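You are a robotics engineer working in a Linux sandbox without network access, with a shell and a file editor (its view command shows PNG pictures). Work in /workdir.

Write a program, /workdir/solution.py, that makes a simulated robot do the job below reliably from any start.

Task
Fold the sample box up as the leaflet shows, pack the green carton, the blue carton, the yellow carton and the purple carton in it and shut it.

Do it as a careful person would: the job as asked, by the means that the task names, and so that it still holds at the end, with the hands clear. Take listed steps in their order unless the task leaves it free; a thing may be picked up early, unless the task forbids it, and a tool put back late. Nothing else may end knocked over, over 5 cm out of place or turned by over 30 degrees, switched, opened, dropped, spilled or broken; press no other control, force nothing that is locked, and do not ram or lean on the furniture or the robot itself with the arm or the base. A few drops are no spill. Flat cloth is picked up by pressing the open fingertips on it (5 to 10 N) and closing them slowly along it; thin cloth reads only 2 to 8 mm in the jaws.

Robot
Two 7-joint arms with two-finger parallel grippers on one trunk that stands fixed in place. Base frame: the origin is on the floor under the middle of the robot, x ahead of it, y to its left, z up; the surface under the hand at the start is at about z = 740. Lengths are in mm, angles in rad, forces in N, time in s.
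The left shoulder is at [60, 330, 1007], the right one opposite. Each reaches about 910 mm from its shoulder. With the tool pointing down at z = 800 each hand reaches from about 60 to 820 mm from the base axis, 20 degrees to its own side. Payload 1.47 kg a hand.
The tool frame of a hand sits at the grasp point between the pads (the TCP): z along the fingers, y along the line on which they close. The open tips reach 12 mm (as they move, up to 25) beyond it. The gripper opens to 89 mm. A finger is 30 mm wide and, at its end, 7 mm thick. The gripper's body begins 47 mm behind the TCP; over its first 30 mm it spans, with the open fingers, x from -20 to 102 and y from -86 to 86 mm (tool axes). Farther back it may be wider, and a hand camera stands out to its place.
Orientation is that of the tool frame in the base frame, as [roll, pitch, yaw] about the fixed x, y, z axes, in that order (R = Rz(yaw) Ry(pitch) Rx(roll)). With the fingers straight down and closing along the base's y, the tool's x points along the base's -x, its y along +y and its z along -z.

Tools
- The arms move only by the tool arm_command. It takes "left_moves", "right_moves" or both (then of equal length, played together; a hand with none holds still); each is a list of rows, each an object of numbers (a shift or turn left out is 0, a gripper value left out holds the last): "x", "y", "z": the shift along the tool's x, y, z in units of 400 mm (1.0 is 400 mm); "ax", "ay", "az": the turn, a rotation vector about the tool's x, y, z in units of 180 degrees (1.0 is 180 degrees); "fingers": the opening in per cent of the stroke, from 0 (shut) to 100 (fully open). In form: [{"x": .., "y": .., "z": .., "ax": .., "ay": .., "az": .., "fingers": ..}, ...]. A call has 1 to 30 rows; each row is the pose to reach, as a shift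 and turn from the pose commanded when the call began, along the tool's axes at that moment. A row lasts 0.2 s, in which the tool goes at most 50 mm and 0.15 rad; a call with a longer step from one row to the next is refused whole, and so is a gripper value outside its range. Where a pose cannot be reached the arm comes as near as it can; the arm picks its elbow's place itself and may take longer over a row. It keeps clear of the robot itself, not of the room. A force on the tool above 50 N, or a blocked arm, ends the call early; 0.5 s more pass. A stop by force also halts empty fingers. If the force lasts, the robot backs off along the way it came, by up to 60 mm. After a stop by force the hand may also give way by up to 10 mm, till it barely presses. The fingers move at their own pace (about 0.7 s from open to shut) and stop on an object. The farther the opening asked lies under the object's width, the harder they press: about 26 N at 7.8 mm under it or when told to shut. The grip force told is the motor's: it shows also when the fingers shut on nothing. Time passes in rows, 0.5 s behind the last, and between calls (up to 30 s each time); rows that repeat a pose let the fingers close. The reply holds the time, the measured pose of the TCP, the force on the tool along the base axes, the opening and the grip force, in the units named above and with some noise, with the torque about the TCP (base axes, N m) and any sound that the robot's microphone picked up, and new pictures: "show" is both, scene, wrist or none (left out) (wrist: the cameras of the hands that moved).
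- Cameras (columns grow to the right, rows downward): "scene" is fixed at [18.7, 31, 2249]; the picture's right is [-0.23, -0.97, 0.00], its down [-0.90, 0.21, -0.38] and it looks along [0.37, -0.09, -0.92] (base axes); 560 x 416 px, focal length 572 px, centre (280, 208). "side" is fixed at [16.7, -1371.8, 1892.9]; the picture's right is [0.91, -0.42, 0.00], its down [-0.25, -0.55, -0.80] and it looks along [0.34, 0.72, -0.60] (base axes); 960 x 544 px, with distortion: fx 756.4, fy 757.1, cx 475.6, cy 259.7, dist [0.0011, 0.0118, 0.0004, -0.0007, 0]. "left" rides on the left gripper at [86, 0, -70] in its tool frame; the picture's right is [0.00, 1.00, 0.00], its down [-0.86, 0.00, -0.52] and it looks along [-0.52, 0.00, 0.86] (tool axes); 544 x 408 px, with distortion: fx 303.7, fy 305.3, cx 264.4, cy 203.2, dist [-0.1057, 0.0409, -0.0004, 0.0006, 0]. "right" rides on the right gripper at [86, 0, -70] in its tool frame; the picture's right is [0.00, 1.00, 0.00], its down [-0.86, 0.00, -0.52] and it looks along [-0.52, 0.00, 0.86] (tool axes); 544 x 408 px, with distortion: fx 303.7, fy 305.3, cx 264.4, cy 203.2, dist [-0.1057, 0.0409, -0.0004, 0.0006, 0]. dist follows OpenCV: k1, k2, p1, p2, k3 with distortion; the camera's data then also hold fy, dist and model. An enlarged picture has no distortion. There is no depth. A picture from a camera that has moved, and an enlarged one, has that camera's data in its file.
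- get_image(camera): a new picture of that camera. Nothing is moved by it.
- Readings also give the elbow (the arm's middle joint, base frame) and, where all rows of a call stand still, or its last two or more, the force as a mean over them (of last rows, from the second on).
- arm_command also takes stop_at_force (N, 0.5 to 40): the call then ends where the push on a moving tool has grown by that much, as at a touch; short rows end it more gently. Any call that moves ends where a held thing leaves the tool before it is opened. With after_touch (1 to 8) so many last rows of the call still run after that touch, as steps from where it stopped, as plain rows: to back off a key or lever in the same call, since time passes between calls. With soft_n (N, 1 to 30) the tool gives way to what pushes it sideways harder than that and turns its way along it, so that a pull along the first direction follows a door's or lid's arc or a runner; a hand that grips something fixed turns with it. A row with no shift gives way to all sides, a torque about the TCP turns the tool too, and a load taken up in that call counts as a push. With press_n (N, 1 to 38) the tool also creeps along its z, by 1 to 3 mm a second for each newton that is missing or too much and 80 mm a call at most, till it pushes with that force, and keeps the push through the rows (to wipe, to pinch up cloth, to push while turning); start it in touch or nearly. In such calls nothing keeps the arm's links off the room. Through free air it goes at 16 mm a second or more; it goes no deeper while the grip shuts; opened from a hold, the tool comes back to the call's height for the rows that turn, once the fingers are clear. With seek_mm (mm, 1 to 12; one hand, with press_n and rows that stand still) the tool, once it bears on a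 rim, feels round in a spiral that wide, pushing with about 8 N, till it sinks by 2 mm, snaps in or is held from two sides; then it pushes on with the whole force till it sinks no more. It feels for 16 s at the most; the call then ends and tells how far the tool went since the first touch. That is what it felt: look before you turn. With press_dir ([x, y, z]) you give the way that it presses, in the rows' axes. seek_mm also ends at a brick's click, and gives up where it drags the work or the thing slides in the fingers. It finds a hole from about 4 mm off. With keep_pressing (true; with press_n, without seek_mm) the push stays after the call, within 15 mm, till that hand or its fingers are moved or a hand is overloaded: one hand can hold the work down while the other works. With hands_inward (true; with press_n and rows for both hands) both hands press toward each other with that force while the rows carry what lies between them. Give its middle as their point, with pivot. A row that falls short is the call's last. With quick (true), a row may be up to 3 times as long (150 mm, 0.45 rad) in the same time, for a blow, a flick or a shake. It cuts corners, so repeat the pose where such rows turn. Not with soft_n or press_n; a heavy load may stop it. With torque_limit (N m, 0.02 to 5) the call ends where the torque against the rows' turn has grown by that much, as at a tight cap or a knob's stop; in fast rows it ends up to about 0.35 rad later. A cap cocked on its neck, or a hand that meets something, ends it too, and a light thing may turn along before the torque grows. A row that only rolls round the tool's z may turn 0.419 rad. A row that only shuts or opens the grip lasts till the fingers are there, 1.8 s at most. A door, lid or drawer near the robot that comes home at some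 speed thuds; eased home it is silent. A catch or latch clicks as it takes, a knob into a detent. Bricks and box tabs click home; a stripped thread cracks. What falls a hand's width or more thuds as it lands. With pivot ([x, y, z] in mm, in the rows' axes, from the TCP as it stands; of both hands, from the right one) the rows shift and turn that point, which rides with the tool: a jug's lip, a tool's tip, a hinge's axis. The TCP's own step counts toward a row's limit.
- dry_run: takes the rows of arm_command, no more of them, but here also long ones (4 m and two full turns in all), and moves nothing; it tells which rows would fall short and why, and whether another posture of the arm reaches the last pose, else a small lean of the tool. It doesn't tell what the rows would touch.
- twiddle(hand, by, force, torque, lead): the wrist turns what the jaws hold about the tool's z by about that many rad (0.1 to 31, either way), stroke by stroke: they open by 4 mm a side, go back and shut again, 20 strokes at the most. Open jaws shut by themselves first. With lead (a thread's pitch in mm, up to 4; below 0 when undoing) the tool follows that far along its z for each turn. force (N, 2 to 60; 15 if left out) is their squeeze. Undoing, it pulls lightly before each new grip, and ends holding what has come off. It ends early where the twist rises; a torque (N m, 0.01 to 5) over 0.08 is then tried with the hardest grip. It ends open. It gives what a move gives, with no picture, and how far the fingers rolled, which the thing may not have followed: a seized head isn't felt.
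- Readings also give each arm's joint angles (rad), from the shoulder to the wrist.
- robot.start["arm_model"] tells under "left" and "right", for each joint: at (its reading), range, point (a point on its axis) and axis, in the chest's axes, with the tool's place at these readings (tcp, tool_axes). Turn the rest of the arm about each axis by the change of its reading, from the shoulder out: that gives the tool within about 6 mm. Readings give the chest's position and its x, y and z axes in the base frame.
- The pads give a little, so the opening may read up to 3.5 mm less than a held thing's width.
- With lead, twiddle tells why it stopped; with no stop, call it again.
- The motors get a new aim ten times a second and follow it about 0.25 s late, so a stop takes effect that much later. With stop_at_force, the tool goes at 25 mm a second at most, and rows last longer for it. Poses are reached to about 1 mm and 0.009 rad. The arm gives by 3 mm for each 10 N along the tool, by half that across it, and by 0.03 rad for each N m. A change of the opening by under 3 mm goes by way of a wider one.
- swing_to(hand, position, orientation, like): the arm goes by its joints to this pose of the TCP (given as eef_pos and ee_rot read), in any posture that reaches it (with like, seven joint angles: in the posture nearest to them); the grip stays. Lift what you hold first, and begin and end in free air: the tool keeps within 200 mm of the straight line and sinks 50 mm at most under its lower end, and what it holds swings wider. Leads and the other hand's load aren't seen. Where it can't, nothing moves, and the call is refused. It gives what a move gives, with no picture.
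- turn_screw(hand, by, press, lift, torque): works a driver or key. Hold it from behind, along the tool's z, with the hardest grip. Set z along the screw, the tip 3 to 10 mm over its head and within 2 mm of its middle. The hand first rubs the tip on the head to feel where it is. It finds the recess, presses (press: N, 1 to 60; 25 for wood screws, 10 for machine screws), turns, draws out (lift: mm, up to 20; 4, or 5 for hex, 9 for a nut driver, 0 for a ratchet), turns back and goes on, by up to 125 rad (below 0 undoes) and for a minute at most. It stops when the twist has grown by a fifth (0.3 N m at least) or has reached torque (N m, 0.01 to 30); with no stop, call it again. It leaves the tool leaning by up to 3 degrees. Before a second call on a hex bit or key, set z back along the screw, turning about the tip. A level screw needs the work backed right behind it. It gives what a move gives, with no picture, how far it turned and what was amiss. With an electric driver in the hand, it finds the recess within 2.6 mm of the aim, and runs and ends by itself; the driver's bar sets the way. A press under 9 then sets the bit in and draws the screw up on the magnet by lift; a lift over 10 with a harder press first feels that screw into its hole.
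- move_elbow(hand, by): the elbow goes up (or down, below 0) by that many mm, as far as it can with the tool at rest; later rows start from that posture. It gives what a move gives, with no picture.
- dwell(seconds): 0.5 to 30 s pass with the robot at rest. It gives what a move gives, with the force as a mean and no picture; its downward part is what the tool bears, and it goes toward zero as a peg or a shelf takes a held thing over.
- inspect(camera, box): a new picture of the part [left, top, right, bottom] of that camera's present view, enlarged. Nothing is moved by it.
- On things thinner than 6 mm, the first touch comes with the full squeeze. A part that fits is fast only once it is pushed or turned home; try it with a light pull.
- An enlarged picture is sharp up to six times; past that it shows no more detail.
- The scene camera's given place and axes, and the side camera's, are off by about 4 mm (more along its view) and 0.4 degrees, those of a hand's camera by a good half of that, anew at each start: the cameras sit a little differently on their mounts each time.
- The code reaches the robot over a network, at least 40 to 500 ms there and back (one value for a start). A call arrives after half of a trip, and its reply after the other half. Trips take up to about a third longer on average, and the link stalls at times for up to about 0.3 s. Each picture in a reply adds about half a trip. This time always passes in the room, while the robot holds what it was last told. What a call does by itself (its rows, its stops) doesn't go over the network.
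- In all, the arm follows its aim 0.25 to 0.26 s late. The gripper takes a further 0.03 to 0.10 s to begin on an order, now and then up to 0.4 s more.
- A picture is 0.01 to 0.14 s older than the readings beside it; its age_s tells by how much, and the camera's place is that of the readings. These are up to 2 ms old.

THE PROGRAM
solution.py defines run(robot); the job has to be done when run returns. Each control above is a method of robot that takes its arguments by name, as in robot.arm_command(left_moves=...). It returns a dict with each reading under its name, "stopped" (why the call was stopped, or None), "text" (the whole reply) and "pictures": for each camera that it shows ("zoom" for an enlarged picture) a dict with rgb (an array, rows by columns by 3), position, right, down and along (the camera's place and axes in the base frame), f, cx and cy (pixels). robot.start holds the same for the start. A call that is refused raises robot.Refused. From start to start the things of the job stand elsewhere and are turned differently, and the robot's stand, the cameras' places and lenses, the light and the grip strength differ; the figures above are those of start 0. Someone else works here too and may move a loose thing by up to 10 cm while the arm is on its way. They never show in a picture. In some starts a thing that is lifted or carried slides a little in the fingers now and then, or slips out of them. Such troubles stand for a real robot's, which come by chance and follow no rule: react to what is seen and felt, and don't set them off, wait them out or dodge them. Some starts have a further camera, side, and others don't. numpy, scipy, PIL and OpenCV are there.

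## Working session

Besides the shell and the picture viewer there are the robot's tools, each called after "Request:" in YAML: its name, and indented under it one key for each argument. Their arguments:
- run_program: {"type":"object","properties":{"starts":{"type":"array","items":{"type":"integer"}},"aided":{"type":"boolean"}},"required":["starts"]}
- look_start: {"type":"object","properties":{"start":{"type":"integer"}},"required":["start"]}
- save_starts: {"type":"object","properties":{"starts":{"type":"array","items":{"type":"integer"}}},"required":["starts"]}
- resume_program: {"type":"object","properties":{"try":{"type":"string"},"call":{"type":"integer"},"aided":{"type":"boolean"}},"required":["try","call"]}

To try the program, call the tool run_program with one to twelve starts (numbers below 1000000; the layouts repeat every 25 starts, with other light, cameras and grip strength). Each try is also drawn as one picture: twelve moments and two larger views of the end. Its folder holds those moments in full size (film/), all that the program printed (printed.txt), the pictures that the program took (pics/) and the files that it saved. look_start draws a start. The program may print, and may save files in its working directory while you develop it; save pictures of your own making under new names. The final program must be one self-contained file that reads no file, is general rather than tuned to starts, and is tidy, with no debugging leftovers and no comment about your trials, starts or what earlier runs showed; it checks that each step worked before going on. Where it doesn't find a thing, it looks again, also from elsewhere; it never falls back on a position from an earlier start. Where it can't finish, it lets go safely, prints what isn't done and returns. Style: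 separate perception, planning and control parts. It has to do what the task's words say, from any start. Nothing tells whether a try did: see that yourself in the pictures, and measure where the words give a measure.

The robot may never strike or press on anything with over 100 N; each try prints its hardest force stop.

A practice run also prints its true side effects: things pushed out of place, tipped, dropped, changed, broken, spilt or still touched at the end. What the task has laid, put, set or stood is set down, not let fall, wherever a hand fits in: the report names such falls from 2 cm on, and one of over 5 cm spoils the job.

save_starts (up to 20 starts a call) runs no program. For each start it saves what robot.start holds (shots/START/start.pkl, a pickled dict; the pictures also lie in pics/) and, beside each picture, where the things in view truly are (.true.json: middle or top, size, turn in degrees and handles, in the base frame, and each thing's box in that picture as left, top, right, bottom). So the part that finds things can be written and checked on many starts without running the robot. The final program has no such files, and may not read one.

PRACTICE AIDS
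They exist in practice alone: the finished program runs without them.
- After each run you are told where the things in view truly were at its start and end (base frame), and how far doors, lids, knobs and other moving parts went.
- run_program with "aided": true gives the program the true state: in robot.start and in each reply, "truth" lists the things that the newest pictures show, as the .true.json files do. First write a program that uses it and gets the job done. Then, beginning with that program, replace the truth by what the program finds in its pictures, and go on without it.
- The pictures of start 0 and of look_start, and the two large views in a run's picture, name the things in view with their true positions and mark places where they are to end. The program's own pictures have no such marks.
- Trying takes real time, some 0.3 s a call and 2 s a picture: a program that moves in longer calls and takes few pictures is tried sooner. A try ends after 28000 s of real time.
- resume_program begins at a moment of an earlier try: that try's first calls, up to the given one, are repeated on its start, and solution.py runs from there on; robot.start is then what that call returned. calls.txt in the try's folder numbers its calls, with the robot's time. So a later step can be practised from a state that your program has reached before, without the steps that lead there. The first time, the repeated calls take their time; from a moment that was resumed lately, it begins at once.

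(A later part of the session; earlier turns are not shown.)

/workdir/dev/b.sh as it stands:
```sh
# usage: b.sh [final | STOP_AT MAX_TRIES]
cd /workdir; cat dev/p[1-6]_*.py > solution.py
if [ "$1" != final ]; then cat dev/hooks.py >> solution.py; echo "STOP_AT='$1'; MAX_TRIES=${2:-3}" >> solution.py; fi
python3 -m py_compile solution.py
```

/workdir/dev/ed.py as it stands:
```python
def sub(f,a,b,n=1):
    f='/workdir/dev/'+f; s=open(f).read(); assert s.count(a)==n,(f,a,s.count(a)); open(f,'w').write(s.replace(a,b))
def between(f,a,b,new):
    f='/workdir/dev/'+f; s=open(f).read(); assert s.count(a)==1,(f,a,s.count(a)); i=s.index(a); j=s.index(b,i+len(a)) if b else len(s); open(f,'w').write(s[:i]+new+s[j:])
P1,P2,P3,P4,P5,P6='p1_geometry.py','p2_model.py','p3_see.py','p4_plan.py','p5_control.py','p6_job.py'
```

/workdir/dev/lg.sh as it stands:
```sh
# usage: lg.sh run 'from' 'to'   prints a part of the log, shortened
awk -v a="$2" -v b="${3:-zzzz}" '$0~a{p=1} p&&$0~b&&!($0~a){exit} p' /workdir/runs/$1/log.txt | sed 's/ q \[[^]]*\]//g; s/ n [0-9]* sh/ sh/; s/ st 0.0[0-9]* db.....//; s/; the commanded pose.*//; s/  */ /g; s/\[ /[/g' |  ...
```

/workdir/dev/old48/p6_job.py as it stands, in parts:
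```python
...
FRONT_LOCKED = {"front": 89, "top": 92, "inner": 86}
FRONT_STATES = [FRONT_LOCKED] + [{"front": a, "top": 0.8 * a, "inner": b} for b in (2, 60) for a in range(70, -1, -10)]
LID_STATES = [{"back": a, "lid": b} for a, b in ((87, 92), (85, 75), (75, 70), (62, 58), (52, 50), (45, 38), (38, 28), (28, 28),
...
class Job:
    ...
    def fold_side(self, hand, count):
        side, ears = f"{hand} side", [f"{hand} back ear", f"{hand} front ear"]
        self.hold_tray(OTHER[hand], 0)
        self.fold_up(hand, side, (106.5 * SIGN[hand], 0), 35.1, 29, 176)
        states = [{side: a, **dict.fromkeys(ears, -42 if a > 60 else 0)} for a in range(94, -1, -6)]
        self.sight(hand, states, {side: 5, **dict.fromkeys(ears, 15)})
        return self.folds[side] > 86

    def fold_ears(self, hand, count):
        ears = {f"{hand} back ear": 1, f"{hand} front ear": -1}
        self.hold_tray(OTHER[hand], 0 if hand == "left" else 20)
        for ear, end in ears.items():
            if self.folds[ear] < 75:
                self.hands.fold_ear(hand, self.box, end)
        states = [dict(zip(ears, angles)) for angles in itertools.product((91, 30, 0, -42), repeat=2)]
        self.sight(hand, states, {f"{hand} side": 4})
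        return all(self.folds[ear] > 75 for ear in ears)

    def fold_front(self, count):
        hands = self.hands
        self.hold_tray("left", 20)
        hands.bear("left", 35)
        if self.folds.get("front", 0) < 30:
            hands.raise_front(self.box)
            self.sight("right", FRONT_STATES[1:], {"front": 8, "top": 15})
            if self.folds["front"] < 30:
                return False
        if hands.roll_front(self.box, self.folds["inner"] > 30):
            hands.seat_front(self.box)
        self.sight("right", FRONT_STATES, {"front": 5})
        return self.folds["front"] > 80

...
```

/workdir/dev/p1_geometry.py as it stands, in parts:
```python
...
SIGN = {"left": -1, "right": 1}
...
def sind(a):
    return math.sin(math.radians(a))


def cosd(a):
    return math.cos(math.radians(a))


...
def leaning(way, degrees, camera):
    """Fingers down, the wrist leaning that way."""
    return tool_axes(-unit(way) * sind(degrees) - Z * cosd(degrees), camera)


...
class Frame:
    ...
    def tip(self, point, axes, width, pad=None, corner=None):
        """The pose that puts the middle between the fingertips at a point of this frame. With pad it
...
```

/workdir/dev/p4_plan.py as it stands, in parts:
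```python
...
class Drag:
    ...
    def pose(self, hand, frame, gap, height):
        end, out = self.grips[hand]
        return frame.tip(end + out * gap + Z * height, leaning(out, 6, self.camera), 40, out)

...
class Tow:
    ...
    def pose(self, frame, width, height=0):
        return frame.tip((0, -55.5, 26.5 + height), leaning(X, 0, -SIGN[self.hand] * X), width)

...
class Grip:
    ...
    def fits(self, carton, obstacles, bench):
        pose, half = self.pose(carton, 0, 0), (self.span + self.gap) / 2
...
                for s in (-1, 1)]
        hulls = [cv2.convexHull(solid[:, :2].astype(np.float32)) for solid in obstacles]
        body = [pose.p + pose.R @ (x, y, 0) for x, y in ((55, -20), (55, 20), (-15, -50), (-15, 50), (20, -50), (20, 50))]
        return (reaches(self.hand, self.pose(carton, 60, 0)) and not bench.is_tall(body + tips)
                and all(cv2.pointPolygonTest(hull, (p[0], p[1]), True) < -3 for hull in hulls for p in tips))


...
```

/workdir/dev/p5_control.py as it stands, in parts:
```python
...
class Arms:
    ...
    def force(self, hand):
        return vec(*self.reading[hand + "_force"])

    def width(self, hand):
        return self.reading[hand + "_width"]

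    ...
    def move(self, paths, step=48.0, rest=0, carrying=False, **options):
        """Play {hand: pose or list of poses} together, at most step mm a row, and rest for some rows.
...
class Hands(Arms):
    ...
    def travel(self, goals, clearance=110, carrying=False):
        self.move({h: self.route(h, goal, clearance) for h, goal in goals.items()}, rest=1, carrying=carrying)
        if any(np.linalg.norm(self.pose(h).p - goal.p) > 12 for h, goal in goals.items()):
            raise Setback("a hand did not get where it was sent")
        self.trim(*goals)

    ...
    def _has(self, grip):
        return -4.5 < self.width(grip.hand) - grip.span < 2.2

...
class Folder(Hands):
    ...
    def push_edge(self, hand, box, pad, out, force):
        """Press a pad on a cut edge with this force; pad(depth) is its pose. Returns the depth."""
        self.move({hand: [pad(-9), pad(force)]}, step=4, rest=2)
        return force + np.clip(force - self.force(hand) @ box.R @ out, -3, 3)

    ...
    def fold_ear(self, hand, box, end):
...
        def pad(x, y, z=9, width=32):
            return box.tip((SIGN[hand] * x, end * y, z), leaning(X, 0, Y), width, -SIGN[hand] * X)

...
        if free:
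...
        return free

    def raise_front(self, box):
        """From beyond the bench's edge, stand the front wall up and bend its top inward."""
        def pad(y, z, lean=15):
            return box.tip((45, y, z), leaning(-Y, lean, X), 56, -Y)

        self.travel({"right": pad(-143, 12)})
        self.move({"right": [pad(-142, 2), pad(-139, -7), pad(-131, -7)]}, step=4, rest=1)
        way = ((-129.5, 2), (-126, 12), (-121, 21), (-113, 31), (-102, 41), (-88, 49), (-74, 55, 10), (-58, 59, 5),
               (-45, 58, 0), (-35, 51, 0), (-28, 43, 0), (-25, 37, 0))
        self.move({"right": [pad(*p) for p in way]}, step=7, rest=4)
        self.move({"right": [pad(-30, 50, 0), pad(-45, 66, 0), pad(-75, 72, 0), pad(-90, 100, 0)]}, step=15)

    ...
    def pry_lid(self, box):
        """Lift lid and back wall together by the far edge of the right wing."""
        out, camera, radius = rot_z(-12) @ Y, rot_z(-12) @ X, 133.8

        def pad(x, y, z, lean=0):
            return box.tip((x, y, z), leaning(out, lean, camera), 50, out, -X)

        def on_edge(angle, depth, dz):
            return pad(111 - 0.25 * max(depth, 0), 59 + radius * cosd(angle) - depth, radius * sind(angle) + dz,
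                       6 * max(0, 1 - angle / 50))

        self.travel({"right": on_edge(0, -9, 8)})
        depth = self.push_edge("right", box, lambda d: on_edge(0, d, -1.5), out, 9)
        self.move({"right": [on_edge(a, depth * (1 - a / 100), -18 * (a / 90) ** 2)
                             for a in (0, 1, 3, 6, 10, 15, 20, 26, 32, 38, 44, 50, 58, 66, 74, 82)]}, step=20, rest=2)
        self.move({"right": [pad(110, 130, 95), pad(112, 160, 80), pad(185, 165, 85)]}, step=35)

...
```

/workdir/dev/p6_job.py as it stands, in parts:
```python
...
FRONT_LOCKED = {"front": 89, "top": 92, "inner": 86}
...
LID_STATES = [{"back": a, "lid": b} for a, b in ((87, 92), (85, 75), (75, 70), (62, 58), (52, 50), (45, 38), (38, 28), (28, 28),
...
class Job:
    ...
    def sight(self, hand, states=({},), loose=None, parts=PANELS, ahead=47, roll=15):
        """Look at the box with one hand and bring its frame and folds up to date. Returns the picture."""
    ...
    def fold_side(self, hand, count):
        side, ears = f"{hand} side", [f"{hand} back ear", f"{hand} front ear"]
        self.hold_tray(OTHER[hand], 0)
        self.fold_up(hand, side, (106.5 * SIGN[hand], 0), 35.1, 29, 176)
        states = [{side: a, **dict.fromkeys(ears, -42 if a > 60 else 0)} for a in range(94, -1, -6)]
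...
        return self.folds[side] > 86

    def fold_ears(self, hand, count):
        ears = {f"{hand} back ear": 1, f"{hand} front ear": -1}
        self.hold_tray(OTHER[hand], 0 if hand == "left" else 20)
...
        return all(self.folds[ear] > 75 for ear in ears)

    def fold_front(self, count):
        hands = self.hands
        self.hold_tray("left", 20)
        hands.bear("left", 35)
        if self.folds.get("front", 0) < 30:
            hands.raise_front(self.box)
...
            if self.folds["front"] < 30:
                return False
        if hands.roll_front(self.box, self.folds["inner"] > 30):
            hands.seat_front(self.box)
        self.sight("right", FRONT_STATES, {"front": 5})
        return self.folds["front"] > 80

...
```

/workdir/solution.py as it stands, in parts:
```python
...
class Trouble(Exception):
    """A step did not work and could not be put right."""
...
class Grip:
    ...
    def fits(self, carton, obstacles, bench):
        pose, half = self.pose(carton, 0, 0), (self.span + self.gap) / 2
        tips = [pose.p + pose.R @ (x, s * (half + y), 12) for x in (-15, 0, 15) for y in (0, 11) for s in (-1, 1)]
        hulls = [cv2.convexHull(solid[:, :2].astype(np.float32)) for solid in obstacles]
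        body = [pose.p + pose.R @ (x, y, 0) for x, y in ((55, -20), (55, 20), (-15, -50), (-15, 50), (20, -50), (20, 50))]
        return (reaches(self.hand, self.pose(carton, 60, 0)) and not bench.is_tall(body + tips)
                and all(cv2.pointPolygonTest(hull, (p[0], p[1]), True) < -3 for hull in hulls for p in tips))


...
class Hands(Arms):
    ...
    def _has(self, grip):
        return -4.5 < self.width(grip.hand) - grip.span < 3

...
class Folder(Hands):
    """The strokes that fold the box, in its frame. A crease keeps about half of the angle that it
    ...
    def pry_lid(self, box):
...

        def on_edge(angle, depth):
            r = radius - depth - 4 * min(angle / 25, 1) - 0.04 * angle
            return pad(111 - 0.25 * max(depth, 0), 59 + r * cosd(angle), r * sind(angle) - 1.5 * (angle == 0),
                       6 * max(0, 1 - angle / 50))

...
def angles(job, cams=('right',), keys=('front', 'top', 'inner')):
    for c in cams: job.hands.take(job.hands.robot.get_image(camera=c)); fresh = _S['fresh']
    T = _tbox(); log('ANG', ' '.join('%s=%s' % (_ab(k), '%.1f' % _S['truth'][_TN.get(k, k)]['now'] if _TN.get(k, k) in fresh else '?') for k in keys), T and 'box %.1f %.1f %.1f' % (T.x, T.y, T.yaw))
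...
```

```bash
cd /workdir && cat > /tmp/ed1.py <<'E'
exec(open('/workdir/dev/ed.py').read())
between(P5,'''        def on_edge(angle, depth):
            r = radius''','''        self.move({"right": [pad(110, 130, 95)''','''        def on_edge(angle, depth, dz):
            return pad(111 - 0.25 * max(depth, 0), 59 + radius * cosd(angle) - depth, radius * sind(angle) + dz,
                       6 * max(0, 1 - angle / 50))

        self.travel({"right": on_edge(0, -9, 8)})
        depth = self.push_edge("right", box, lambda d: on_edge(0, d, -1.5), out, 9)
        self.move({"right": [on_edge(a, depth * (1 - a / 100), -18 * (a / 90) ** 2)
                             for a in (0, 1, 3, 6, 10, 15, 20, 26, 32, 38, 44, 50, 58, 66, 74, 82)]}, step=20, rest=2)
''')
between(P5,'''        """Sweep an ear round''','''    def raise_front''','''        """Sweep an ear round to the inside and pinch it against its side wall. Returns whether it gave way."""
        def pad(x, y, z=9, width=32):
            return box.tip((SIGN[hand] * x, end * y, z), leaning(X, 0, Y), width, -SIGN[hand] * X)

        way = ((146, 60), (137, 71), (122, 83), (105, 95), (92, 88), (82, 76), (76, 66), (76, 26))
        self.travel({hand: pad(146, 38)}, 60)
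        self.move({hand: [pad(*p) for p in way]}, step=9)
        free = np.linalg.norm(self.force(hand)) < 8
        if free:
            self.move({hand: [pad(108 - w, 26, 9, w) for w in (27, 21.5, 16, 11)]}, rest=3)
            self.move({hand: [pad(108 - w, 26, 9, w) for w in (16, 21.5, 27, 32)]}, step=15)
        self.move({hand: pad(76, 26, 60)}, step=15)
        return free

''')
sub(P6,'''        self.sight(hand, states, {side: 5, **dict.fromkeys(ears, 15)})''','''        self.sight(hand, states, {side: 2, **dict.fromkeys(ears, 15)})''')
between(P6,'''        for ear, end in ears.items():''','''    def fold_front''','''        jammed = [ear for ear, end in ears.items() if self.folds[ear] < 75 and not self.hands.fold_ear(hand, self.box, end)]
        self.folds[f"{hand} side"] = 90
        options = [(91, 30, 0, -42, -75)[ear in jammed:] for ear in ears]
        self.sight(hand, [dict(zip(ears, angles)) for angles in itertools.product(*options)])
        return all(self.folds[ear] > 75 for ear in ears)

''')
sub(P6,'''            self.sight("right", FRONT_STATES[1:], {"front": 8, "top": 15})''','''            self.sight("right", FRONT_RAISED, {"front": 8, "top": 15})''')
sub(P6,'''FRONT_STATES = [FRONT_LOCKED] + [{"front": a, "top": 0.8 * a, "inner": b} for b in (2, 60) for a in range(70, -1, -10)]''',
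'''FRONT_RAISED = [{"front": a, "top": 0.8 * a} for a in (50, 60, 70, 40, 30, 20, 10, 0)]
FRONT_STATES = [FRONT_LOCKED] + [{**state, "inner": a} for a in (2, 30, 60) for state in FRONT_RAISED]''')
sub(P4,'''        tips = [pose.p + pose.R @ (x, s * (half + y), 12) for x in (-15, 0, 15) for y in (0, 11) for s in (-1, 1)]''',
'''        tips = [pose.p + pose.R @ (x, s * y, 12) for x in (-15, 0, 15) for y in np.linspace(self.span / 2 + 4, half + 11, 4)
                for s in (-1, 1)]''')
sub(P5,"-4.5 < self.width(grip.hand) - grip.span < 3","-4.5 < self.width(grip.hand) - grip.span < 2.2")
E
python3 /tmp/ed1.py && grep -n "def fold_ears" -A12 dev/p6_job.py && grep -B1 -h "_pick/pick.* w 71\.[16]" runs/04[689]_*/log.txt | cut -c1-150 | head -12; grep "SEE" runs/049_start18/log.txt | sed -n 8,12p | cut -c1-200
```

```text
227:    def fold_ears(self, hand, count):
228-        ears = {f"{hand} back ear": 1, f"{hand} front ear": -1}
229-        self.hold_tray(OTHER[hand], 0 if hand == "left" else 20)
230-        jammed = [ear for ear, end in ears.items() if self.folds[ear] < 75 and not self.hands.fold_ear(hand, self.box, end)]
231-        self.folds[f"{hand} side"] = 90
232-        options = [(91, 30, 0, -42, -75)[ear in jammed:] for ear in ears]
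233-        self.sight(hand, [dict(zip(ears, angles)) for angles in itertools.product(*options)])
234-        return all(self.folds[ear] > 75 for ear in ears)
235-
236-    def fold_front(self, count):
237-        hands = self.hands
238-        self.hold_tray("left", 20)
239-        hands.bear("left", 35)
  13    25   . _pick/pick  R tip [129.3 189.1  13.1] F [ 0.7 -0.5 -0.7] w 88.7 q [ 0.6  0.2 -0.3]
  14    27   . _pick/pick  R tip [129.2 189.1   8.4] F [0.  0.2 0.7] w 71.1 q [ 0.6  0.3 -0.3]
  15    28   . _pick/pick  R tip [130.1 188.4  52.1] F [-0.3  0.1 -1.6] w 71.1 q [ 0.5  0.3 -0.4]
--
  13    25   . _pick/pick  R tip [128.7 188.3  13.3] F [ 0.6 -0.5 -0.6] w 88.7 q [ 0.6  0.3 -0.3]
  14    27   . _pick/pick  R tip [128.7 188.3   7.8] F [ 0.2 -0.2  1.3] w 71.6 q [ 0.6  0.3 -0.3]
  15    28   . _pick/pick  R tip [129.7 186.9  51.6] F [-0.3 -0.1 -0.3] w 71.6 q [ 0.5  0.3 -0.4]
  67   148 SEE ok at 447 -21 270.5 moved [ 0.5 -0.3  0.2] err [ 0.8 -0.2  0.5] n 171 sh 0.95 st 0.001 db 0.24 rs=93/94 rbe=-40/? rfe=-43/?
  74   163 SEE ok at 447 -20 270.3 moved [ 0.4  0.9 -0.2] err [0.7 0.2 0.3] n 132 sh 0.87 st 0.000 db 0.19 
  82   191 SEE ok at 449 -21 270.2 moved [ 1.6 -0.9 -0.1] err [ 0.2  0.4 -0. ] n 178 sh 0.91 st 0.001 db 0.21 ls=92/94 lbe=-40/? lfe=-41/?
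  92   217 SEE ok at 449 -23 270.0 moved [-0.1 -1.8 -0.1] err [ 0.6 -0.3  0. ] n 124 sh 0.90 st 0.000 db 0.21 ls=90/88
  99   230 SEE ok at 448 -23 270.2 moved [-0.8 -0.3  0.2] err [ 1.  -0.3  0.4] n 179 sh 0.94 st 0.001 db 0.19 lbe=91/-78
```

```bash
cd /workdir && cat > dev/x_roll.py <<'E'

KEYS=('front','top','inner','left side','right side','left front ear','right front ear')
def _roll(self, box, curled):
    A=lambda: angles(_S['job'],('left',),KEYS)
    def pad(y, z, width=50, lean=28):
        return box.tip((50, y, z), leaning(-Y, lean, -X), width, Y)
    way = ((-100, 62), (-75, 66), (-56, 66), (-40, 60), (-29, 50), (-24, 38, 46, 22), (-24, 29, 44, 10), (-26, 20, 44, -2))
    self.travel({"right": pad(*way[0])})
    self.move({"right": [pad(*p) for p in way[1:] + ((-30, 11, 42, -15), (-35, 5, 38, -15))]}, step=5, rest=2); A()
    for y, z in STEPS:
        self.move({"right": pad(y, z, 0, -15)}, step=5, rest=2); A()
        if self.width("right") < 15: break
    raise Trouble('dev stop')
Folder.roll_front=_roll
E
sh dev/b.sh fold_back 2; cat dev/x_roll.py >> solution.py; echo "STEPS=((-58, 9), (-62, 10), (-66, 11), (-70, 12), (-73, 13), (-76, 14))" >> solution.py; python3 -m py_compile solution.py
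```

```text
(no output)
```

Request:
run_program:
  starts: [24,14,16,18]
  aided: true

```text
start 24: the program ran to its end; ended at 309 s after 124 calls; force stops 0; side effects: sb box is still touched; picture: runs/051_start24/film.png
truly, at the start (base frame, mm): sample box middle [558.0, -20.0, 742.0], turned -81.0 degrees; green carton middle [674.0, 197.0, 750.0], turned 159.0 degrees; sample box inside top [560.0, -20.0, 743.0], turned -81.0 degrees; blue carton middle [772.0, 156.0, 750.0], turned -33.0 degrees; yellow carton middle [475.0, -242.0, 750.0], turned 95.0 degrees; purple carton middle [620.0, -279.0, 750.0], turned 35.0 degrees; sample box right front ear middle [501.0, -154.0, 742.0], turned to -0.0 degrees (shut 90.0, open 0.0); sample box inner wall middle [442.0, -38.0, 742.0], turned to 0.0 degrees (shut 90.0, open 0.0); sample box wall top middle [462.0, -35.0, 742.0], turned to 0.0 degrees (shut 90.0, open 0.0); sample box right side middle [577.0, -143.0, 742.0], turned to -0.0 degrees (shut 90.0, open 0.0); sample box front wall middle [483.0, -31.0, 742.0], turned to -0.0 degrees (shut 90.0, open 0.0); sample box right back ear middle [652.0, -131.0, 742.0], turned to 0.0 degrees (shut 90.0, open 0.0); sample box back wall middle [634.0, -8.0, 742.0], turned to -0.0 degrees (shut 90.0, open 0.0); sample box left front ear middle [464.0, 91.0, 742.0], turned to -0.0 degrees (shut 90.0, open 0.0); sample box right lid wing middle [725.0, -110.0, 742.0], turned to 0.0 degrees (shut 90.0, open 0.0); sample box left side middle [540.0, 103.0, 742.0], turned to -0.0 degrees (shut 90.0, open 0.0)
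truly, at the end (base frame, mm): sample box middle [493.0, -21.0, 741.0], turned -89.0 degrees; green carton middle [674.0, 197.0, 750.0], turned 159.0 degrees; sample box inside top [495.0, -21.0, 743.0], turned -89.0 degrees; blue carton middle [751.0, 289.0, 750.0], turned -90.0 degrees; yellow carton middle [479.0, -256.0, 750.0], turned 90.0 degrees; purple carton middle [620.0, -279.0, 750.0], turned 35.0 degrees; sample box left back ear middle [547.0, 68.0, 760.0], turned to 92.0 degrees (shut 90.0, open 0.0); sample box left side middle [491.0, 87.0, 759.0], turned to 86.0 degrees (shut 90.0, open 0.0); sample box back wall middle [570.0, -20.0, 741.0], turned to 0.2 degrees (shut 90.0, open 0.0); sample box left front ear middle [436.0, 65.0, 760.0], turned to 91.0 degrees (shut 90.0, open 0.0); sample box front wall middle [423.0, -22.0, 755.0], turned to 50.0 degrees (shut 90.0, open 0.0); sample box wall top middle [411.0, -22.0, 772.0], turned to 38.5 degrees (shut 90.0, open 0.0); sample box inner wall middle [411.0, -22.0, 792.0], turned to 1.5 degrees (shut 90.0, open 0.0); sample box right back ear middle [549.0, -106.0, 758.0], turned to 94.7 degrees (shut 90.0, open 0.0); sample box lid middle [641.0, -18.0, 742.0], turned to -0.1 degrees (shut 90.0, open 0.0); sample box left lid wing middle [642.0, 96.0, 742.0], turned to 0.1 degrees (shut 90.0, open 0.0)
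truly, parts that move: sample box right front ear turns from 90 (shut) to 0 (open) degrees: -0 at the start, -74.8 to 170.7 on the way, 96.5 at the end; sample box inner wall turns from 90 (shut) to 0 (open) degrees: 0 at the start, -0.5 to 9.6 on the way, 1.5 at the end; sample box wall top turns from 90 (shut) to 0 (open) degrees: 0 at the start, -0.7 to 74.3 on the way, 38.5 at the end; sample box right side turns from 90 (shut) to 0 (open) degrees: -0 at the start, -0 to 159.2 on the way, 91.3 at the end; sample box front wall turns from 90 (shut) to 0 (open) degrees: -0 at the start, -0 to 92 on the way, 50 at the end; sample box right back ear turns from 90 (shut) to 0 (open) degrees: 0 at the start, -74.8 to 172 on the way, 94.7 at the end; sample box back wall turns from 90 (shut) to 0 (open) degrees: -0 at the start, -0 to 0.2 on the way, 0.2 at the end; sample box left front ear turns from 90 (shut) to 0 (open) degrees: -0 at the start, -75.6 to 170.9 on the way, 91 at the end
run
    try: _run0(_Proxy(robot))
         ~~~~~^^^^^^^^^^^^^^^
  File "solution.py", line 1672, in run
    job.attempt(step)
    ~~~~~~~~~~~^^^^^^
  File "solution.py", line 1770, in _attempt
    return _at(s, wrapped, min(tries, MAX_TRIES))
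  File "solution.py", line 1319, in attempt
    if step(count):
       ~~~~^^^^^^^
  File "solution.py", line 1766, in wrapped
    try: r = step(count)
             ~~~~^^^^^^^
  File "solution.py", line 1521, in fold_front
    if hands.roll_front(self.box, self.folds["inner"] > 30):
                                  ~~~~~~~~~~^^^^^^^^^
KeyError: 'inner'

start 14: the program ran to its end; ended at 328 s after 141 calls; force stops 0; side effects: sb box is still touched; picture: runs/051_start14/film.png
truly, at the start (base frame, mm): sample box middle [503.0, 1.0, 742.0], turned 17.0 degrees; green carton middle [297.0, 118.0, 750.0], turned -18.0 degrees; sample box inside top [502.0, 3.0, 743.0], turned 17.0 degrees; blue carton middle [359.0, 295.0, 750.0], turned -152.0 degrees; yellow carton middle [551.0, -182.0, 750.0], turned -78.0 degrees; purple carton middle [383.0, -237.0, 750.0], turned -25.0 degrees; sample box lid flap middle [439.0, 207.0, 742.0], turned to -0.0 degrees (shut 90.0, open 0.0); sample box lid middle [459.0, 143.0, 742.0], turned to 0.0 degrees (shut 90.0, open 0.0); sample box right lid wing middle [568.0, 179.0, 742.0], turned to 0.0 degrees (shut 90.0, open 0.0); sample box back wall middle [480.0, 75.0, 742.0], turned to -0.0 degrees (shut 90.0, open 0.0); sample box right back ear middle [599.0, 110.0, 742.0], turned to 0.0 degrees (shut 90.0, open 0.0); sample box left lid wing middle [349.0, 111.0, 742.0], turned to 0.0 degrees (shut 90.0, open 0.0); sample box left back ear middle [362.0, 37.0, 742.0], turned to 0.0 degrees (shut 90.0, open 0.0); sample box right side middle [622.0, 38.0, 742.0], turned to -0.0 degrees (shut 90.0, open 0.0); sample box left front ear middle [407.0, -109.0, 742.0], turned to -0.0 degrees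 (shut 90.0, open 0.0); sample box inner wall middle [538.0, -111.0, 742.0], turned to 0.0 degrees (shut 90.0, open 0.0)
truly, at the end (base frame, mm): sample box middle [373.0, -20.0, 741.0], turned -90.0 degrees; green carton middle [470.0, 299.0, 750.0], turned -89.0 degrees; sample box inside top [375.0, -20.0, 743.0], turned -90.0 degrees; blue carton middle [359.0, 295.0, 750.0], turned -152.0 degrees; yellow carton middle [571.0, -221.0, 750.0], turned -90.0 degrees; purple carton middle [380.0, -271.0, 750.0], turned -90.0 degrees; sample box left back ear middle [429.0, 67.0, 759.0], turned to 90.0 degrees (shut 90.0, open 0.0); sample box left side middle [373.0, 87.0, 759.0], turned to 88.4 degrees (shut 90.0, open 0.0); sample box back wall middle [450.0, -20.0, 741.0], turned to 0.3 degrees (shut 90.0, open 0.0); sample box left front ear middle [318.0, 66.0, 759.0], turned to 91.0 degrees (shut 90.0, open 0.0); sample box front wall middle [302.0, -20.0, 755.0], turned to 49.5 degrees (shut 90.0, open 0.0); sample box wall top middle [291.0, -20.0, 772.0], turned to 40.0 degrees (shut 90.0, open 0.0); sample box inner wall middle [291.0, -20.0, 792.0], turned to 1.5 degrees (shut 90.0, open 0.0); sample box right back ear middle [428.0, -107.0, 759.0], turned to 93.1 degrees (shut 90.0, open 0.0); sample box lid middle [521.0, -20.0, 742.0], turned to -0.1 degrees (shut 90.0, open 0.0); sample box left lid wing middle [523.0, 94.0, 742.0], turned to 0.0 degrees (shut 90.0, open 0.0)
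truly, parts that move: sample box lid flap turns from 90 (shut) to 0 (open) degrees: -0 at the start, -0.1 to -0 on the way, -0.1 at the end; sample box lid turns from 90 (shut) to 0 (open) degrees: 0 at the start, -0.1 to 0.5 on the way, -0.1 at the end; sample box right lid wing turns from 90 (shut) to 0 (open) degrees: 0 at the start, 0 to 0 on the way, 0 at the end; sample box back wall turns from 90 (shut) to 0 (open) degrees: -0 at the start, -0 to 0.3 on the way, 0.3 at the end; sample box right back ear turns from 90 (shut) to 0 (open) degrees: 0 at the start, -76.6 to 169.3 on the way, 93.1 at the end; sample box left lid wing turns from 90 (shut) to 0 (open) degrees: 0 at the start, 0 to 0 on the way, 0 at the end; sample box left back ear turns from 90 (shut) to 0 (open) degrees: 0 at the start, -75.3 to 169.9 on the way, 90 at the end; sample box right side turns from 90 (shut) to 0 (open) degrees: -0 at the start, -0 to 159.7 on the way, 88.3 at the end
run
    try: _run0(_Proxy(robot))
         ~~~~~^^^^^^^^^^^^^^^
  File "solution.py", line 1672, in run
    job.attempt(step)
    ~~~~~~~~~~~^^^^^^
  File "solution.py", line 1770, in _attempt
    return _at(s, wrapped, min(tries, MAX_TRIES))
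  File "solution.py", line 1319, in attempt
    if step(count):
       ~~~~^^^^^^^
  File "solution.py", line 1766, in wrapped
    try: r = step(count)
             ~~~~^^^^^^^
  File "solution.py", line 1521, in fold_front
    if hands.roll_front(self.box, self.folds["inner"] > 30):
                                  ~~~~~~~~~~^^^^^^^^^
KeyError: 'inner'

start 16: the program ran to its end; ended at 287 s after 124 calls; force stops 0; side effects: sb box is still touched; picture: runs/051_start16/film.png
truly, at the start (base frame, mm): sample box middle [479.0, -120.0, 741.0], turned -55.0 degrees; green carton middle [387.0, 188.0, 750.0], turned 95.0 degrees; sample box inside top [480.0, -119.0, 743.0], turned -55.0 degrees; blue carton middle [503.0, 171.0, 750.0], turned -22.0 degrees; yellow carton middle [570.0, -396.0, 750.0], turned 98.0 degrees; purple carton middle [563.0, -309.0, 750.0], turned -22.0 degrees; sample box left back ear middle [471.0, 25.0, 741.0], turned to 0.0 degrees (shut 90.0, open 0.0); sample box left lid wing middle [537.0, 60.0, 741.0], turned to 0.0 degrees (shut 90.0, open 0.0); sample box left side middle [408.0, -18.0, 741.0], turned to 0.0 degrees (shut 90.0, open 0.0); sample box right front ear middle [487.0, -265.0, 741.0], turned to 0.0 degrees (shut 90.0, open 0.0); sample box back wall middle [542.0, -76.0, 741.0], turned to -0.0 degrees (shut 90.0, open 0.0); sample box left front ear middle [345.0, -62.0, 741.0], turned to 0.0 degrees (shut 90.0, open 0.0); sample box lid middle [601.0, -35.0, 741.0], turned to -0.0 degrees (shut 90.0, open 0.0); sample box lid flap middle [656.0, 3.0, 741.0], turned to 0.0 degrees (shut 90.0, open 0.0); sample box right side middle [550.0, -222.0, 741.0], turned to 0.0 degrees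 (shut 90.0, open 0.0); sample box front wall middle [416.0, -164.0, 741.0], turned to -0.0 degrees (shut 90.0, open 0.0)
truly, at the end (base frame, mm): sample box middle [413.0, -21.0, 741.0], turned -89.0 degrees; green carton middle [389.0, 231.0, 750.0], turned 90.0 degrees; sample box inside top [414.0, -21.0, 743.0], turned -89.0 degrees; blue carton middle [510.0, 232.0, 750.0], turned -90.0 degrees; yellow carton middle [570.0, -396.0, 750.0], turned 98.0 degrees; purple carton middle [563.0, -309.0, 750.0], turned -22.0 degrees; sample box left back ear middle [475.0, 68.0, 758.0], turned to 67.2 degrees (shut 90.0, open 0.0); sample box left side middle [411.0, 85.0, 759.0], turned to 91.9 degrees (shut 90.0, open 0.0); sample box back wall middle [489.0, -19.0, 741.0], turned to 0.2 degrees (shut 90.0, open 0.0); sample box left front ear middle [356.0, 63.0, 758.0], turned to 90.5 degrees (shut 90.0, open 0.0); sample box front wall middle [342.0, -22.0, 755.0], turned to 49.5 degrees (shut 90.0, open 0.0); sample box wall top middle [331.0, -22.0, 772.0], turned to 40.8 degrees (shut 90.0, open 0.0); sample box inner wall middle [331.0, -22.0, 792.0], turned to 1.5 degrees (shut 90.0, open 0.0); sample box right back ear middle [469.0, -107.0, 759.0], turned to 92.1 degrees (shut 90.0, open 0.0); sample box lid middle [561.0, -18.0, 742.0], turned to -0.1 degrees (shut 90.0, open 0.0); sample box right front ear middle [359.0, -107.0, 760.0], turned to 90.3 degrees (shut 90.0, open 0.0)
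truly, parts that move: sample box left back ear turns from 90 (shut) to 0 (open) degrees: 0 at the start, -77.8 to 70.5 on the way, 67.2 at the end; sample box left lid wing turns from 90 (shut) to 0 (open) degrees: 0 at the start, 0 to 0.1 on the way, 0.1 at the end; sample box left side turns from 90 (shut) to 0 (open) degrees: 0 at the start, -0.1 to 160.1 on the way, 91.9 at the end; sample box right front ear turns from 90 (shut) to 0 (open) degrees: 0 at the start, -74.1 to 170.6 on the way, 90.3 at the end; sample box back wall turns from 90 (shut) to 0 (open) degrees: -0 at the start, -0 to 0.3 on the way, 0.2 at the end; sample box left front ear turns from 90 (shut) to 0 (open) degrees: 0 at the start, -77.8 to 171.2 on the way, 90.5 at the end; sample box lid turns from 90 (shut) to 0 (open) degrees: -0 at the start, -0.1 to -0 on the way, -0.1 at the end; sample box lid flap turns from 90 (shut) to 0 (open) degrees: 0 at the start, 0 to 0 on the way, -0 at the end
run
    try: _run0(_Proxy(robot))
         ~~~~~^^^^^^^^^^^^^^^
  File "solution.py", line 1672, in run
    job.attempt(step)
    ~~~~~~~~~~~^^^^^^
  File "solution.py", line 1770, in _attempt
    return _at(s, wrapped, min(tries, MAX_TRIES))
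  File "solution.py", line 1319, in attempt
    if step(count):
       ~~~~^^^^^^^
  File "solution.py", line 1766, in wrapped
    try: r = step(count)
             ~~~~^^^^^^^
  File "solution.py", line 1521, in fold_front
    if hands.roll_front(self.box, self.folds["inner"] > 30):
                                  ~~~~~~~~~~^^^^^^^^^
KeyError: 'inner'

start 18: the program ran to its end; ended at 339 s after 152 calls; force stops 0; side effects: sb box is still touched; picture: runs/051_start18/film.png
truly, at the start (base frame, mm): sample box middle [596.0, -17.0, 742.0], turned 156.0 degrees; green carton middle [435.0, 176.0, 750.0], turned -142.0 degrees; sample box inside top [596.0, -19.0, 743.0], turned 156.0 degrees; blue carton middle [686.0, 222.0, 750.0], turned -162.0 degrees; yellow carton middle [435.0, -269.0, 750.0], turned 127.0 degrees; purple carton middle [534.0, -332.0, 750.0], turned 180.0 degrees; sample box right lid wing middle [430.0, -108.0, 742.0], turned to 0.0 degrees (shut 90.0, open 0.0); sample box lid flap middle [508.0, -214.0, 742.0], turned to -0.0 degrees (shut 90.0, open 0.0); sample box lid middle [535.0, -153.0, 742.0], turned to 0.0 degrees (shut 90.0, open 0.0); sample box right back ear middle [452.0, -36.0, 742.0], turned to 0.0 degrees (shut 90.0, open 0.0); sample box back wall middle [565.0, -87.0, 742.0], turned to -0.0 degrees (shut 90.0, open 0.0); sample box left lid wing middle [639.0, -202.0, 742.0], turned to 0.0 degrees (shut 90.0, open 0.0); sample box right side middle [483.0, 34.0, 742.0], turned to -0.0 degrees (shut 90.0, open 0.0); sample box right front ear middle [515.0, 104.0, 742.0], turned to -0.0 degrees (shut 90.0, open 0.0); sample box left back ear middle [678.0, -137.0, 742.0], turned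 to 0.0 degrees (shut 90.0, open 0.0); sample box left side middle [710.0, -68.0, 742.0], turned to -0.0 degrees (shut 90.0, open 0.0)
truly, at the end (base frame, mm): sample box middle [456.0, -22.0, 741.0], turned -92.0 degrees; green carton middle [439.0, 229.0, 750.0], turned -90.0 degrees; sample box inside top [458.0, -22.0, 743.0], turned -92.0 degrees; blue carton middle [686.0, 222.0, 750.0], turned -162.0 degrees; yellow carton middle [435.0, -269.0, 750.0], turned 127.0 degrees; purple carton middle [534.0, -332.0, 750.0], turned 180.0 degrees; sample box left back ear middle [514.0, 63.0, 758.0], turned to 89.9 degrees (shut 90.0, open 0.0); sample box left side middle [459.0, 84.0, 759.0], turned to 91.7 degrees (shut 90.0, open 0.0); sample box back wall middle [533.0, -24.0, 741.0], turned to 0.2 degrees (shut 90.0, open 0.0); sample box left front ear middle [403.0, 64.0, 758.0], turned to 89.6 degrees (shut 90.0, open 0.0); sample box front wall middle [386.0, -20.0, 755.0], turned to 49.5 degrees (shut 90.0, open 0.0); sample box wall top middle [374.0, -19.0, 772.0], turned to 39.5 degrees (shut 90.0, open 0.0); sample box inner wall middle [375.0, -19.0, 792.0], turned to 1.5 degrees (shut 90.0, open 0.0); sample box right back ear middle [509.0, -111.0, 760.0], turned to 90.3 degrees (shut 90.0, open 0.0); sample box lid middle [604.0, -26.0, 742.0], turned to -0.1 degrees (shut 90.0, open 0.0); sample box left lid wing middle [610.0, 89.0, 742.0], turned to 0.0 degrees (shut 90.0, open 0.0)
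truly, parts that move: sample box right lid wing turns from 90 (shut) to 0 (open) degrees: 0 at the start, 0 to 0 on the way, 0 at the end; sample box lid flap turns from 90 (shut) to 0 (open) degrees: -0 at the start, -0 to -0 on the way, -0 at the end; sample box lid turns from 90 (shut) to 0 (open) degrees: 0 at the start, -0.1 to 0.5 on the way, -0.1 at the end; sample box right back ear turns from 90 (shut) to 0 (open) degrees: 0 at the start, -76.7 to 169 on the way, 90.3 at the end; sample box back wall turns from 90 (shut) to 0 (open) degrees: -0 at the start, -0 to 0.3 on the way, 0.2 at the end; sample box left lid wing turns from 90 (shut) to 0 (open) degrees: 0 at the start, 0 to 0 on the way, 0 at the end; sample box right side turns from 90 (shut) to 0 (open) degrees: -0 at the start, -0 to 159.8 on the way, 84.9 at the end; sample box right front ear turns from 90 (shut) to 0 (open) degrees: -0 at the start, -76.8 to 171 on the way, 90.6 at the end
retry fold_ears left 1 t 213.3
run
    try: _run0(_Proxy(robot))
         ~~~~~^^^^^^^^^^^^^^^
  File "solution.py", line 1672, in run
    job.attempt(step)
    ~~~~~~~~~~~^^^^^^
  File "solution.py", line 1770, in _attempt
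    return _at(s, wrapped, min(tries, MAX_TRIES))
  File "solution.py", line 1319, in attempt
    if step(count):
       ~~~~^^^^^^^
  File "solution.py", line 1766, in wrapped
    try: r = step(count)
             ~~~~^^^^^^^
  File "solution.py", line 1521, in fold_front
    if hands.roll_front(self.box, self.folds["inner"] > 30):
                                  ~~~~~~~~~~^^^^^^^^^
KeyError: 'inner'
```

```bash
cd /workdir && for r in 051_start16 051_start18; do W=150 sh dev/lg.sh $r 'STEP fold_ears left 0' 'STEP fold_ears right' | sed 's/(r F [^)]*)//'; done; grep -h "SEE" runs/051_*/log.txt | grep -E "fw=" | cut -c1-200; grep -h "SEE" runs/051_start16/log.txt | grep "lbe" | cut -c1-200
```

```text
 85 193 STEP fold_ears left 0
 86 197 . fold_ear/travel L tip [-163.2 37.2 10. ] F [-0.9 0.7 0.4] w 32.3 
 87 202 . fold_ears/fold_ear L tip [-92.6 25. 9.9] F [-2.6 0.6 2.2] w 32.3 
 88 204 . fold_ears/fold_ear L tip [-102.8 25.1 9.6] F [-3.2 0.4 1.1] w 11.6 
 89 206 . fold_ears/fold_ear L tip [-92.7 25.4 9.5] F [-2.8 -1.3 1.2] w 32.3 
 90 207 . fold_ears/fold_ear L tip [-91.3 26.4 60.2] F [-0.9 -0.1 0.1] w 31.6 
 91 209 . fold_ear/travel L tip [-160.8 -38.9 9.6] F [0.3 -0.7 0. ] w 31.6 
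 92 215 . fold_ears/fold_ear L tip [-91.6 -24.9 8.3] F [-3.5 0.8 -0.9] w 32.3 
 93 217 . fold_ears/fold_ear L tip [-102.7 -25.1 8.8] F [-3. 2.1 0.3] w 10.4 
 94 218 . fold_ears/fold_ear L tip [-92. -25.7 9.2] F [-1.9 0.8 0.7] w 32.2 
 95 221 . fold_ears/fold_ear L tip [-93. -25.9 58.6] F [-0.5 0.2 -0.6] w 31.9 
 96 223 . sight/travel L tip [-64.8 22. 245. ] F [-0.9 0.5 0.3] w 88.3 
 97 223 SEE ok at 409 -21 -89.4 moved [-0.6 -1. 0.9] err [1.5 -0.4 0.3] sh 0.76 lbe=91/67
 82 188 STEP fold_ears left 0
 83 191 . fold_ear/travel L tip [-160.4 40.8 6.6] F [0. 0.2 0.8] w 32.4 
 84 196 . fold_ears/fold_ear L tip [-93. 26.3 10.4] F [-0.2 -0.2 1.1] w 32.4 
 85 198 . fold_ears/fold_ear L tip [-103.1 26.5 10.4] F [0.5 0.5 0.3] w 10.8 
 86 200 . fold_ears/fold_ear L tip [-93. 26.7 10.5] F [0.8 -0.4 -0.5] w 31.9 
 87 201 . fold_ears/fold_ear L tip [-93.3 26.9 59.3] F [-0.7 -1. 0.3] w 31.9 
 88 203 . fold_ear/travel L tip [-164.8 -37.8 10.3] F [0.3 0.3 -0.5] w 31.9 
 89 208 . fold_ears/fold_ear L tip [-90.2 -29.7 7.4] F [-2.1 -7.5 2. ] w 31.9 
 90 209 . fold_ears/fold_ear L tip [-89.5 -27.4 58.7] F [-1.1 0.1 0.9] w 31.9 
 91 211 . sight/travel L tip [-64.1 12.7 246.5] F [0.6 0.5 0.6] w 88.7 
 92 211 SEE UNSURE at 466 -22 259.0 moved [17.9 -0.4 -11.1] err [-6. -2. 2.4] sh 0.38 ls=90/82 lfe=30/52
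 93 213 . sight/travel L tip [-121.2 -38.2 276.4] F [-0.9 -0.9 -0.5] w 88.7 
 94 213 SEE ok at 467 -25 257.3 moved [18.7 -3.7 -12.9] err [-1.5 -0.3 0.6] sh 0.51 ls=90/82 lfe=30/52
 94 213 NOT DONE fold_ears left
 94 213 STEP fold_ears left 1
 95 215 . retire/release R tip [35.1 -10.6 15.9] F [-0.5 0.1 0.1] w 0.0
 96 219 . align/retire L tip [-346.1 -60.1 189. ] F [-0.6 -1. 0.2] w 88.7 R tip [293.9 87. 190. ] F [-0. 0.2 0. ] w 88.7
 97 220 . align/retire L tip [-346.1 -60.1 189. ] F [-0.4 -0.1 0.4] w 88.7
 98 221 . retire/swing swing_to L tip [-350.4 -58.6 188.6] F [-0.6 0.6 -0.1] w 88.7
 99 224 . slide/travel L tip [-101.7 8.7 10.3] F [-0.3 -0.2 0.4] w 40.0 R tip [100.7 13. 9.5] F [-1.2 -0.3 0. ] w 40.1
 100 227 . align/slide L tip [-86.6 12.2 2.5] F [-10.2 -1. 4.9] w 41.8 R tip [86.8 10.1 2.6] F [9.4 0.6 3. ] w 41.6
 101 229 . align/slide L tip [-86.3 -24.2 2.8] F [-10.6 0.5 5.6] w 41.8 R tip [83.3 10.6 2.6] F [8.7 2.7 -0.4] w 42.0
 102 230 . align/slide L tip [-95.8 -28.9 1.7] F [0.9 1.3 1.9] w 40.0 R tip [93.2 12.1 4.4] F [-0.2 0.2 -0.3] w 39.9
 103 232 . sight/retire L tip [-347.9 37.3 186.3] F [0.7 0.4 0.4] w 88.7
 104 234 . sight/travel R tip [67.3 9.7 246.2] F [1.1 -0.2 -0.5] w 88.9
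 105 234 SEE ok at 443 -23 269.3 moved [-5.2 -3.3 -0.7] err [1.4 -0.1 0.2] sh 0.84 
 106 237 . align/retire R tip [306.8 49.7 187.9] F [-0. 0.5 0. ] w 88.9
 107 240 . slide/travel L tip [-98.7 10.9 10.1] F [0.3 0.2 0.4] w 40.3 R tip [97.3 12.4 11. ] F [-0.3 0.5 -0.9] w 40.2
 108 243 . align/slide L tip [-86. 10.1 2.8] F [-9.1 -1.6 7.2] w 41.9 R tip [87.6 9.3 2.5] F [9. -0.1 4. ] w 42.1
 109 244 . align/slide L tip [-88.4 13.6 2.5] F [-6.4 -3. 6.3] w 41.2 R tip [84.7 14.9 2.6] F [10.7 -2.1 3.6] w 42.1
 110 245 . align/slide L tip [-100.5 13.6 2.4] F [-0.4 -0.9 1.3] w 39.9 R tip [94.7 15.1 5.3] F [-0.5 -0.3 0.1] w 40.4
 111 248 . sight/retire L tip [-348.3 36.5 187.8] F [-0.6 0.4 -0.7] w 88.8
 112 250 . sight/travel R tip [62.5 11.8 241.6] F [-0.4 0.6 0. ] w 88.6
 113 250 SEE ok at 448 -23 270.0 moved [-0.8 -2.7 0. ] err [1.1 -0. 0.3] sh 0.84 lfe=30/52
 114 253 . hold/travel R tip [40.2 -1.9 18. ] F [-0.2 -0.1 -0.4] w 0.0
 115 255 . hold_floor/hold R tip [34.7 2.3 3.3] F [4.4 -4.5 24.1] w 0.0
 116 256 . hold/bear R tip [34.6 2.4 3.3] F [4. -5. 23.8] w 0.0
 117 260 . sight/travel L tip [-66.1 10.2 244.9] F [0.3 0.3 0.3] w 88.8 
 118 260 SEE ok at 450 -22 270.1 moved [1.8 1.1 0.1] err [1.5 0.4 0.3] sh 0.85 lfe=30/52
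 119 263 . fold_ear/travel L tip [-162.2 -36.5 8.2] F [-0. -0.5 -0.4] w 31.7 
 120 268 . fold_ears/fold_ear L tip [-93.2 -26.3 9.3] F [-2.3 -1.7 -0.9] w 32.1 
 121 270 . fold_ears/fold_ear L tip [-103.7 -25.1 9.5] F [-2.2 0.4 0.3] w 11.6 
 122 272 . fold_ears/fold_ear L tip [-93.1 -25.4 9.1] F [-2.5 -0.1 2.1] w 32.8 
 123 273 . fold_ears/fold_ear L tip [-91.4 -25.8 60.3] F [0.1 -0.3 0.5] w 31.9 
 124 275 . sight/travel L tip [-66.4 12.7 245.8] F [-0.7 -0.6 -0.3] w 89.1 
 125 275 SEE ok at 454 -23 268.0 moved [4.4 -1.8 -2.1] err [1.6 -0. 0.2] sh 0.85 
 141   328 SEE ok at 372 -20 -89.8 moved [ 2.4 -0.4  0.7] err [-0.3 -0.6  0.2] n 105 sh 0.77 st 0.001 db 0.25 fw=49/50 wt=43/40
 124   286 SEE ok at 412 -22 -88.9 moved [ 2.5 -0.4  0.7] err [ 0.9 -0.8  0. ] n 111 sh 0.82 st 0.001 db 0.28 fw=50/50 wt=43/41 lbe=91/67
 152   339 SEE ok at 456 -24 269.1 moved [ 3.5 -1.5  1.2] err [2.2 0.2 0.7] n 126 sh 0.91 st 0.003 db 0.34 fw=50/50 wt=42/40
 124   308 SEE ok at 494 -20 -89.3 moved [ 3.2 -0.3  0.9] err [-1.   0.6 -0.4] n 143 sh 0.93 st 0.001 db 0.27 fw=44/50 wt=49/38
  85   193 SEE ok at 410 -20 -90.4 moved [ 0.4 -1.1 -0.2] err [ 0.7 -0.6 -0.2] n 162 sh 0.87 st 0.001 db 0.23 ls=93/94 lbe=-41/? lfe=-43/?
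  97   223 SEE ok at 409 -21 -89.4 moved [-0.6 -1.   0.9] err [ 1.5 -0.4  0.3] n 106 sh 0.76 st 0.002 db 0.25 lbe=91/67
 104   236 SEE ok at 410 -21 -89.6 moved [ 0.2  0.1 -0.1] err [ 1.  -0.3  0. ] n 158 sh 0.85 st 0.001 db 0.21 lbe=91/67
 116   264 SEE ok at 410 -21 -89.6 moved [ 0.1 -0.2 -0. ] err [ 0.9 -0.3  0.2] n 109 sh 0.80 st 0.000 db 0.24 lbe=91/67
 124   286 SEE ok at 412 -22 -88.9 moved [ 2.5 -0.4  0.7] err [ 0.9 -0.8  0. ] n 111 sh 0.82 st 0.001 db 0.28 fw=50/50 wt=43/41 lbe=91/67
```

```bash
cd /workdir && cat > /tmp/ed1.py <<'E'
exec(open('/workdir/dev/ed.py').read())
sub(P5,"way = ((146, 60), (137, 71), (122, 83), (105, 95), (92, 88), (82, 76), (76, 66), (76, 26))","way = ((148, 62), (143, 81), (131, 94), (105, 95), (92, 88), (82, 76), (77, 66), (77, 26))")
sub(P5,"self.travel({hand: pad(146, 38)}, 60)","self.travel({hand: pad(148, 38)}, 60)")
sub(P5,"free = np.linalg.norm(self.force(hand)) < 8","free = np.linalg.norm(self.force(hand)) < 7")
sub(P5,"self.move({hand: pad(76, 26, 60)}, step=15)","self.move({hand: pad(77, 26, 60)}, step=15)")
sub(P6,'self.folds["inner"] > 30','self.folds.get("inner", 0) > 20')
E
python3 /tmp/ed1.py; sh dev/b.sh fold_back 2; cat dev/x_roll.py >> solution.py; echo "STEPS=((-58, 9), (-62, 10), (-66, 11), (-70, 12), (-73, 13), (-76, 14))" >> solution.py; python3 -m py_compile solution.py; python3 -m pyflakes solution.py 2>/dev/null | head
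```

```text
(no output)
```

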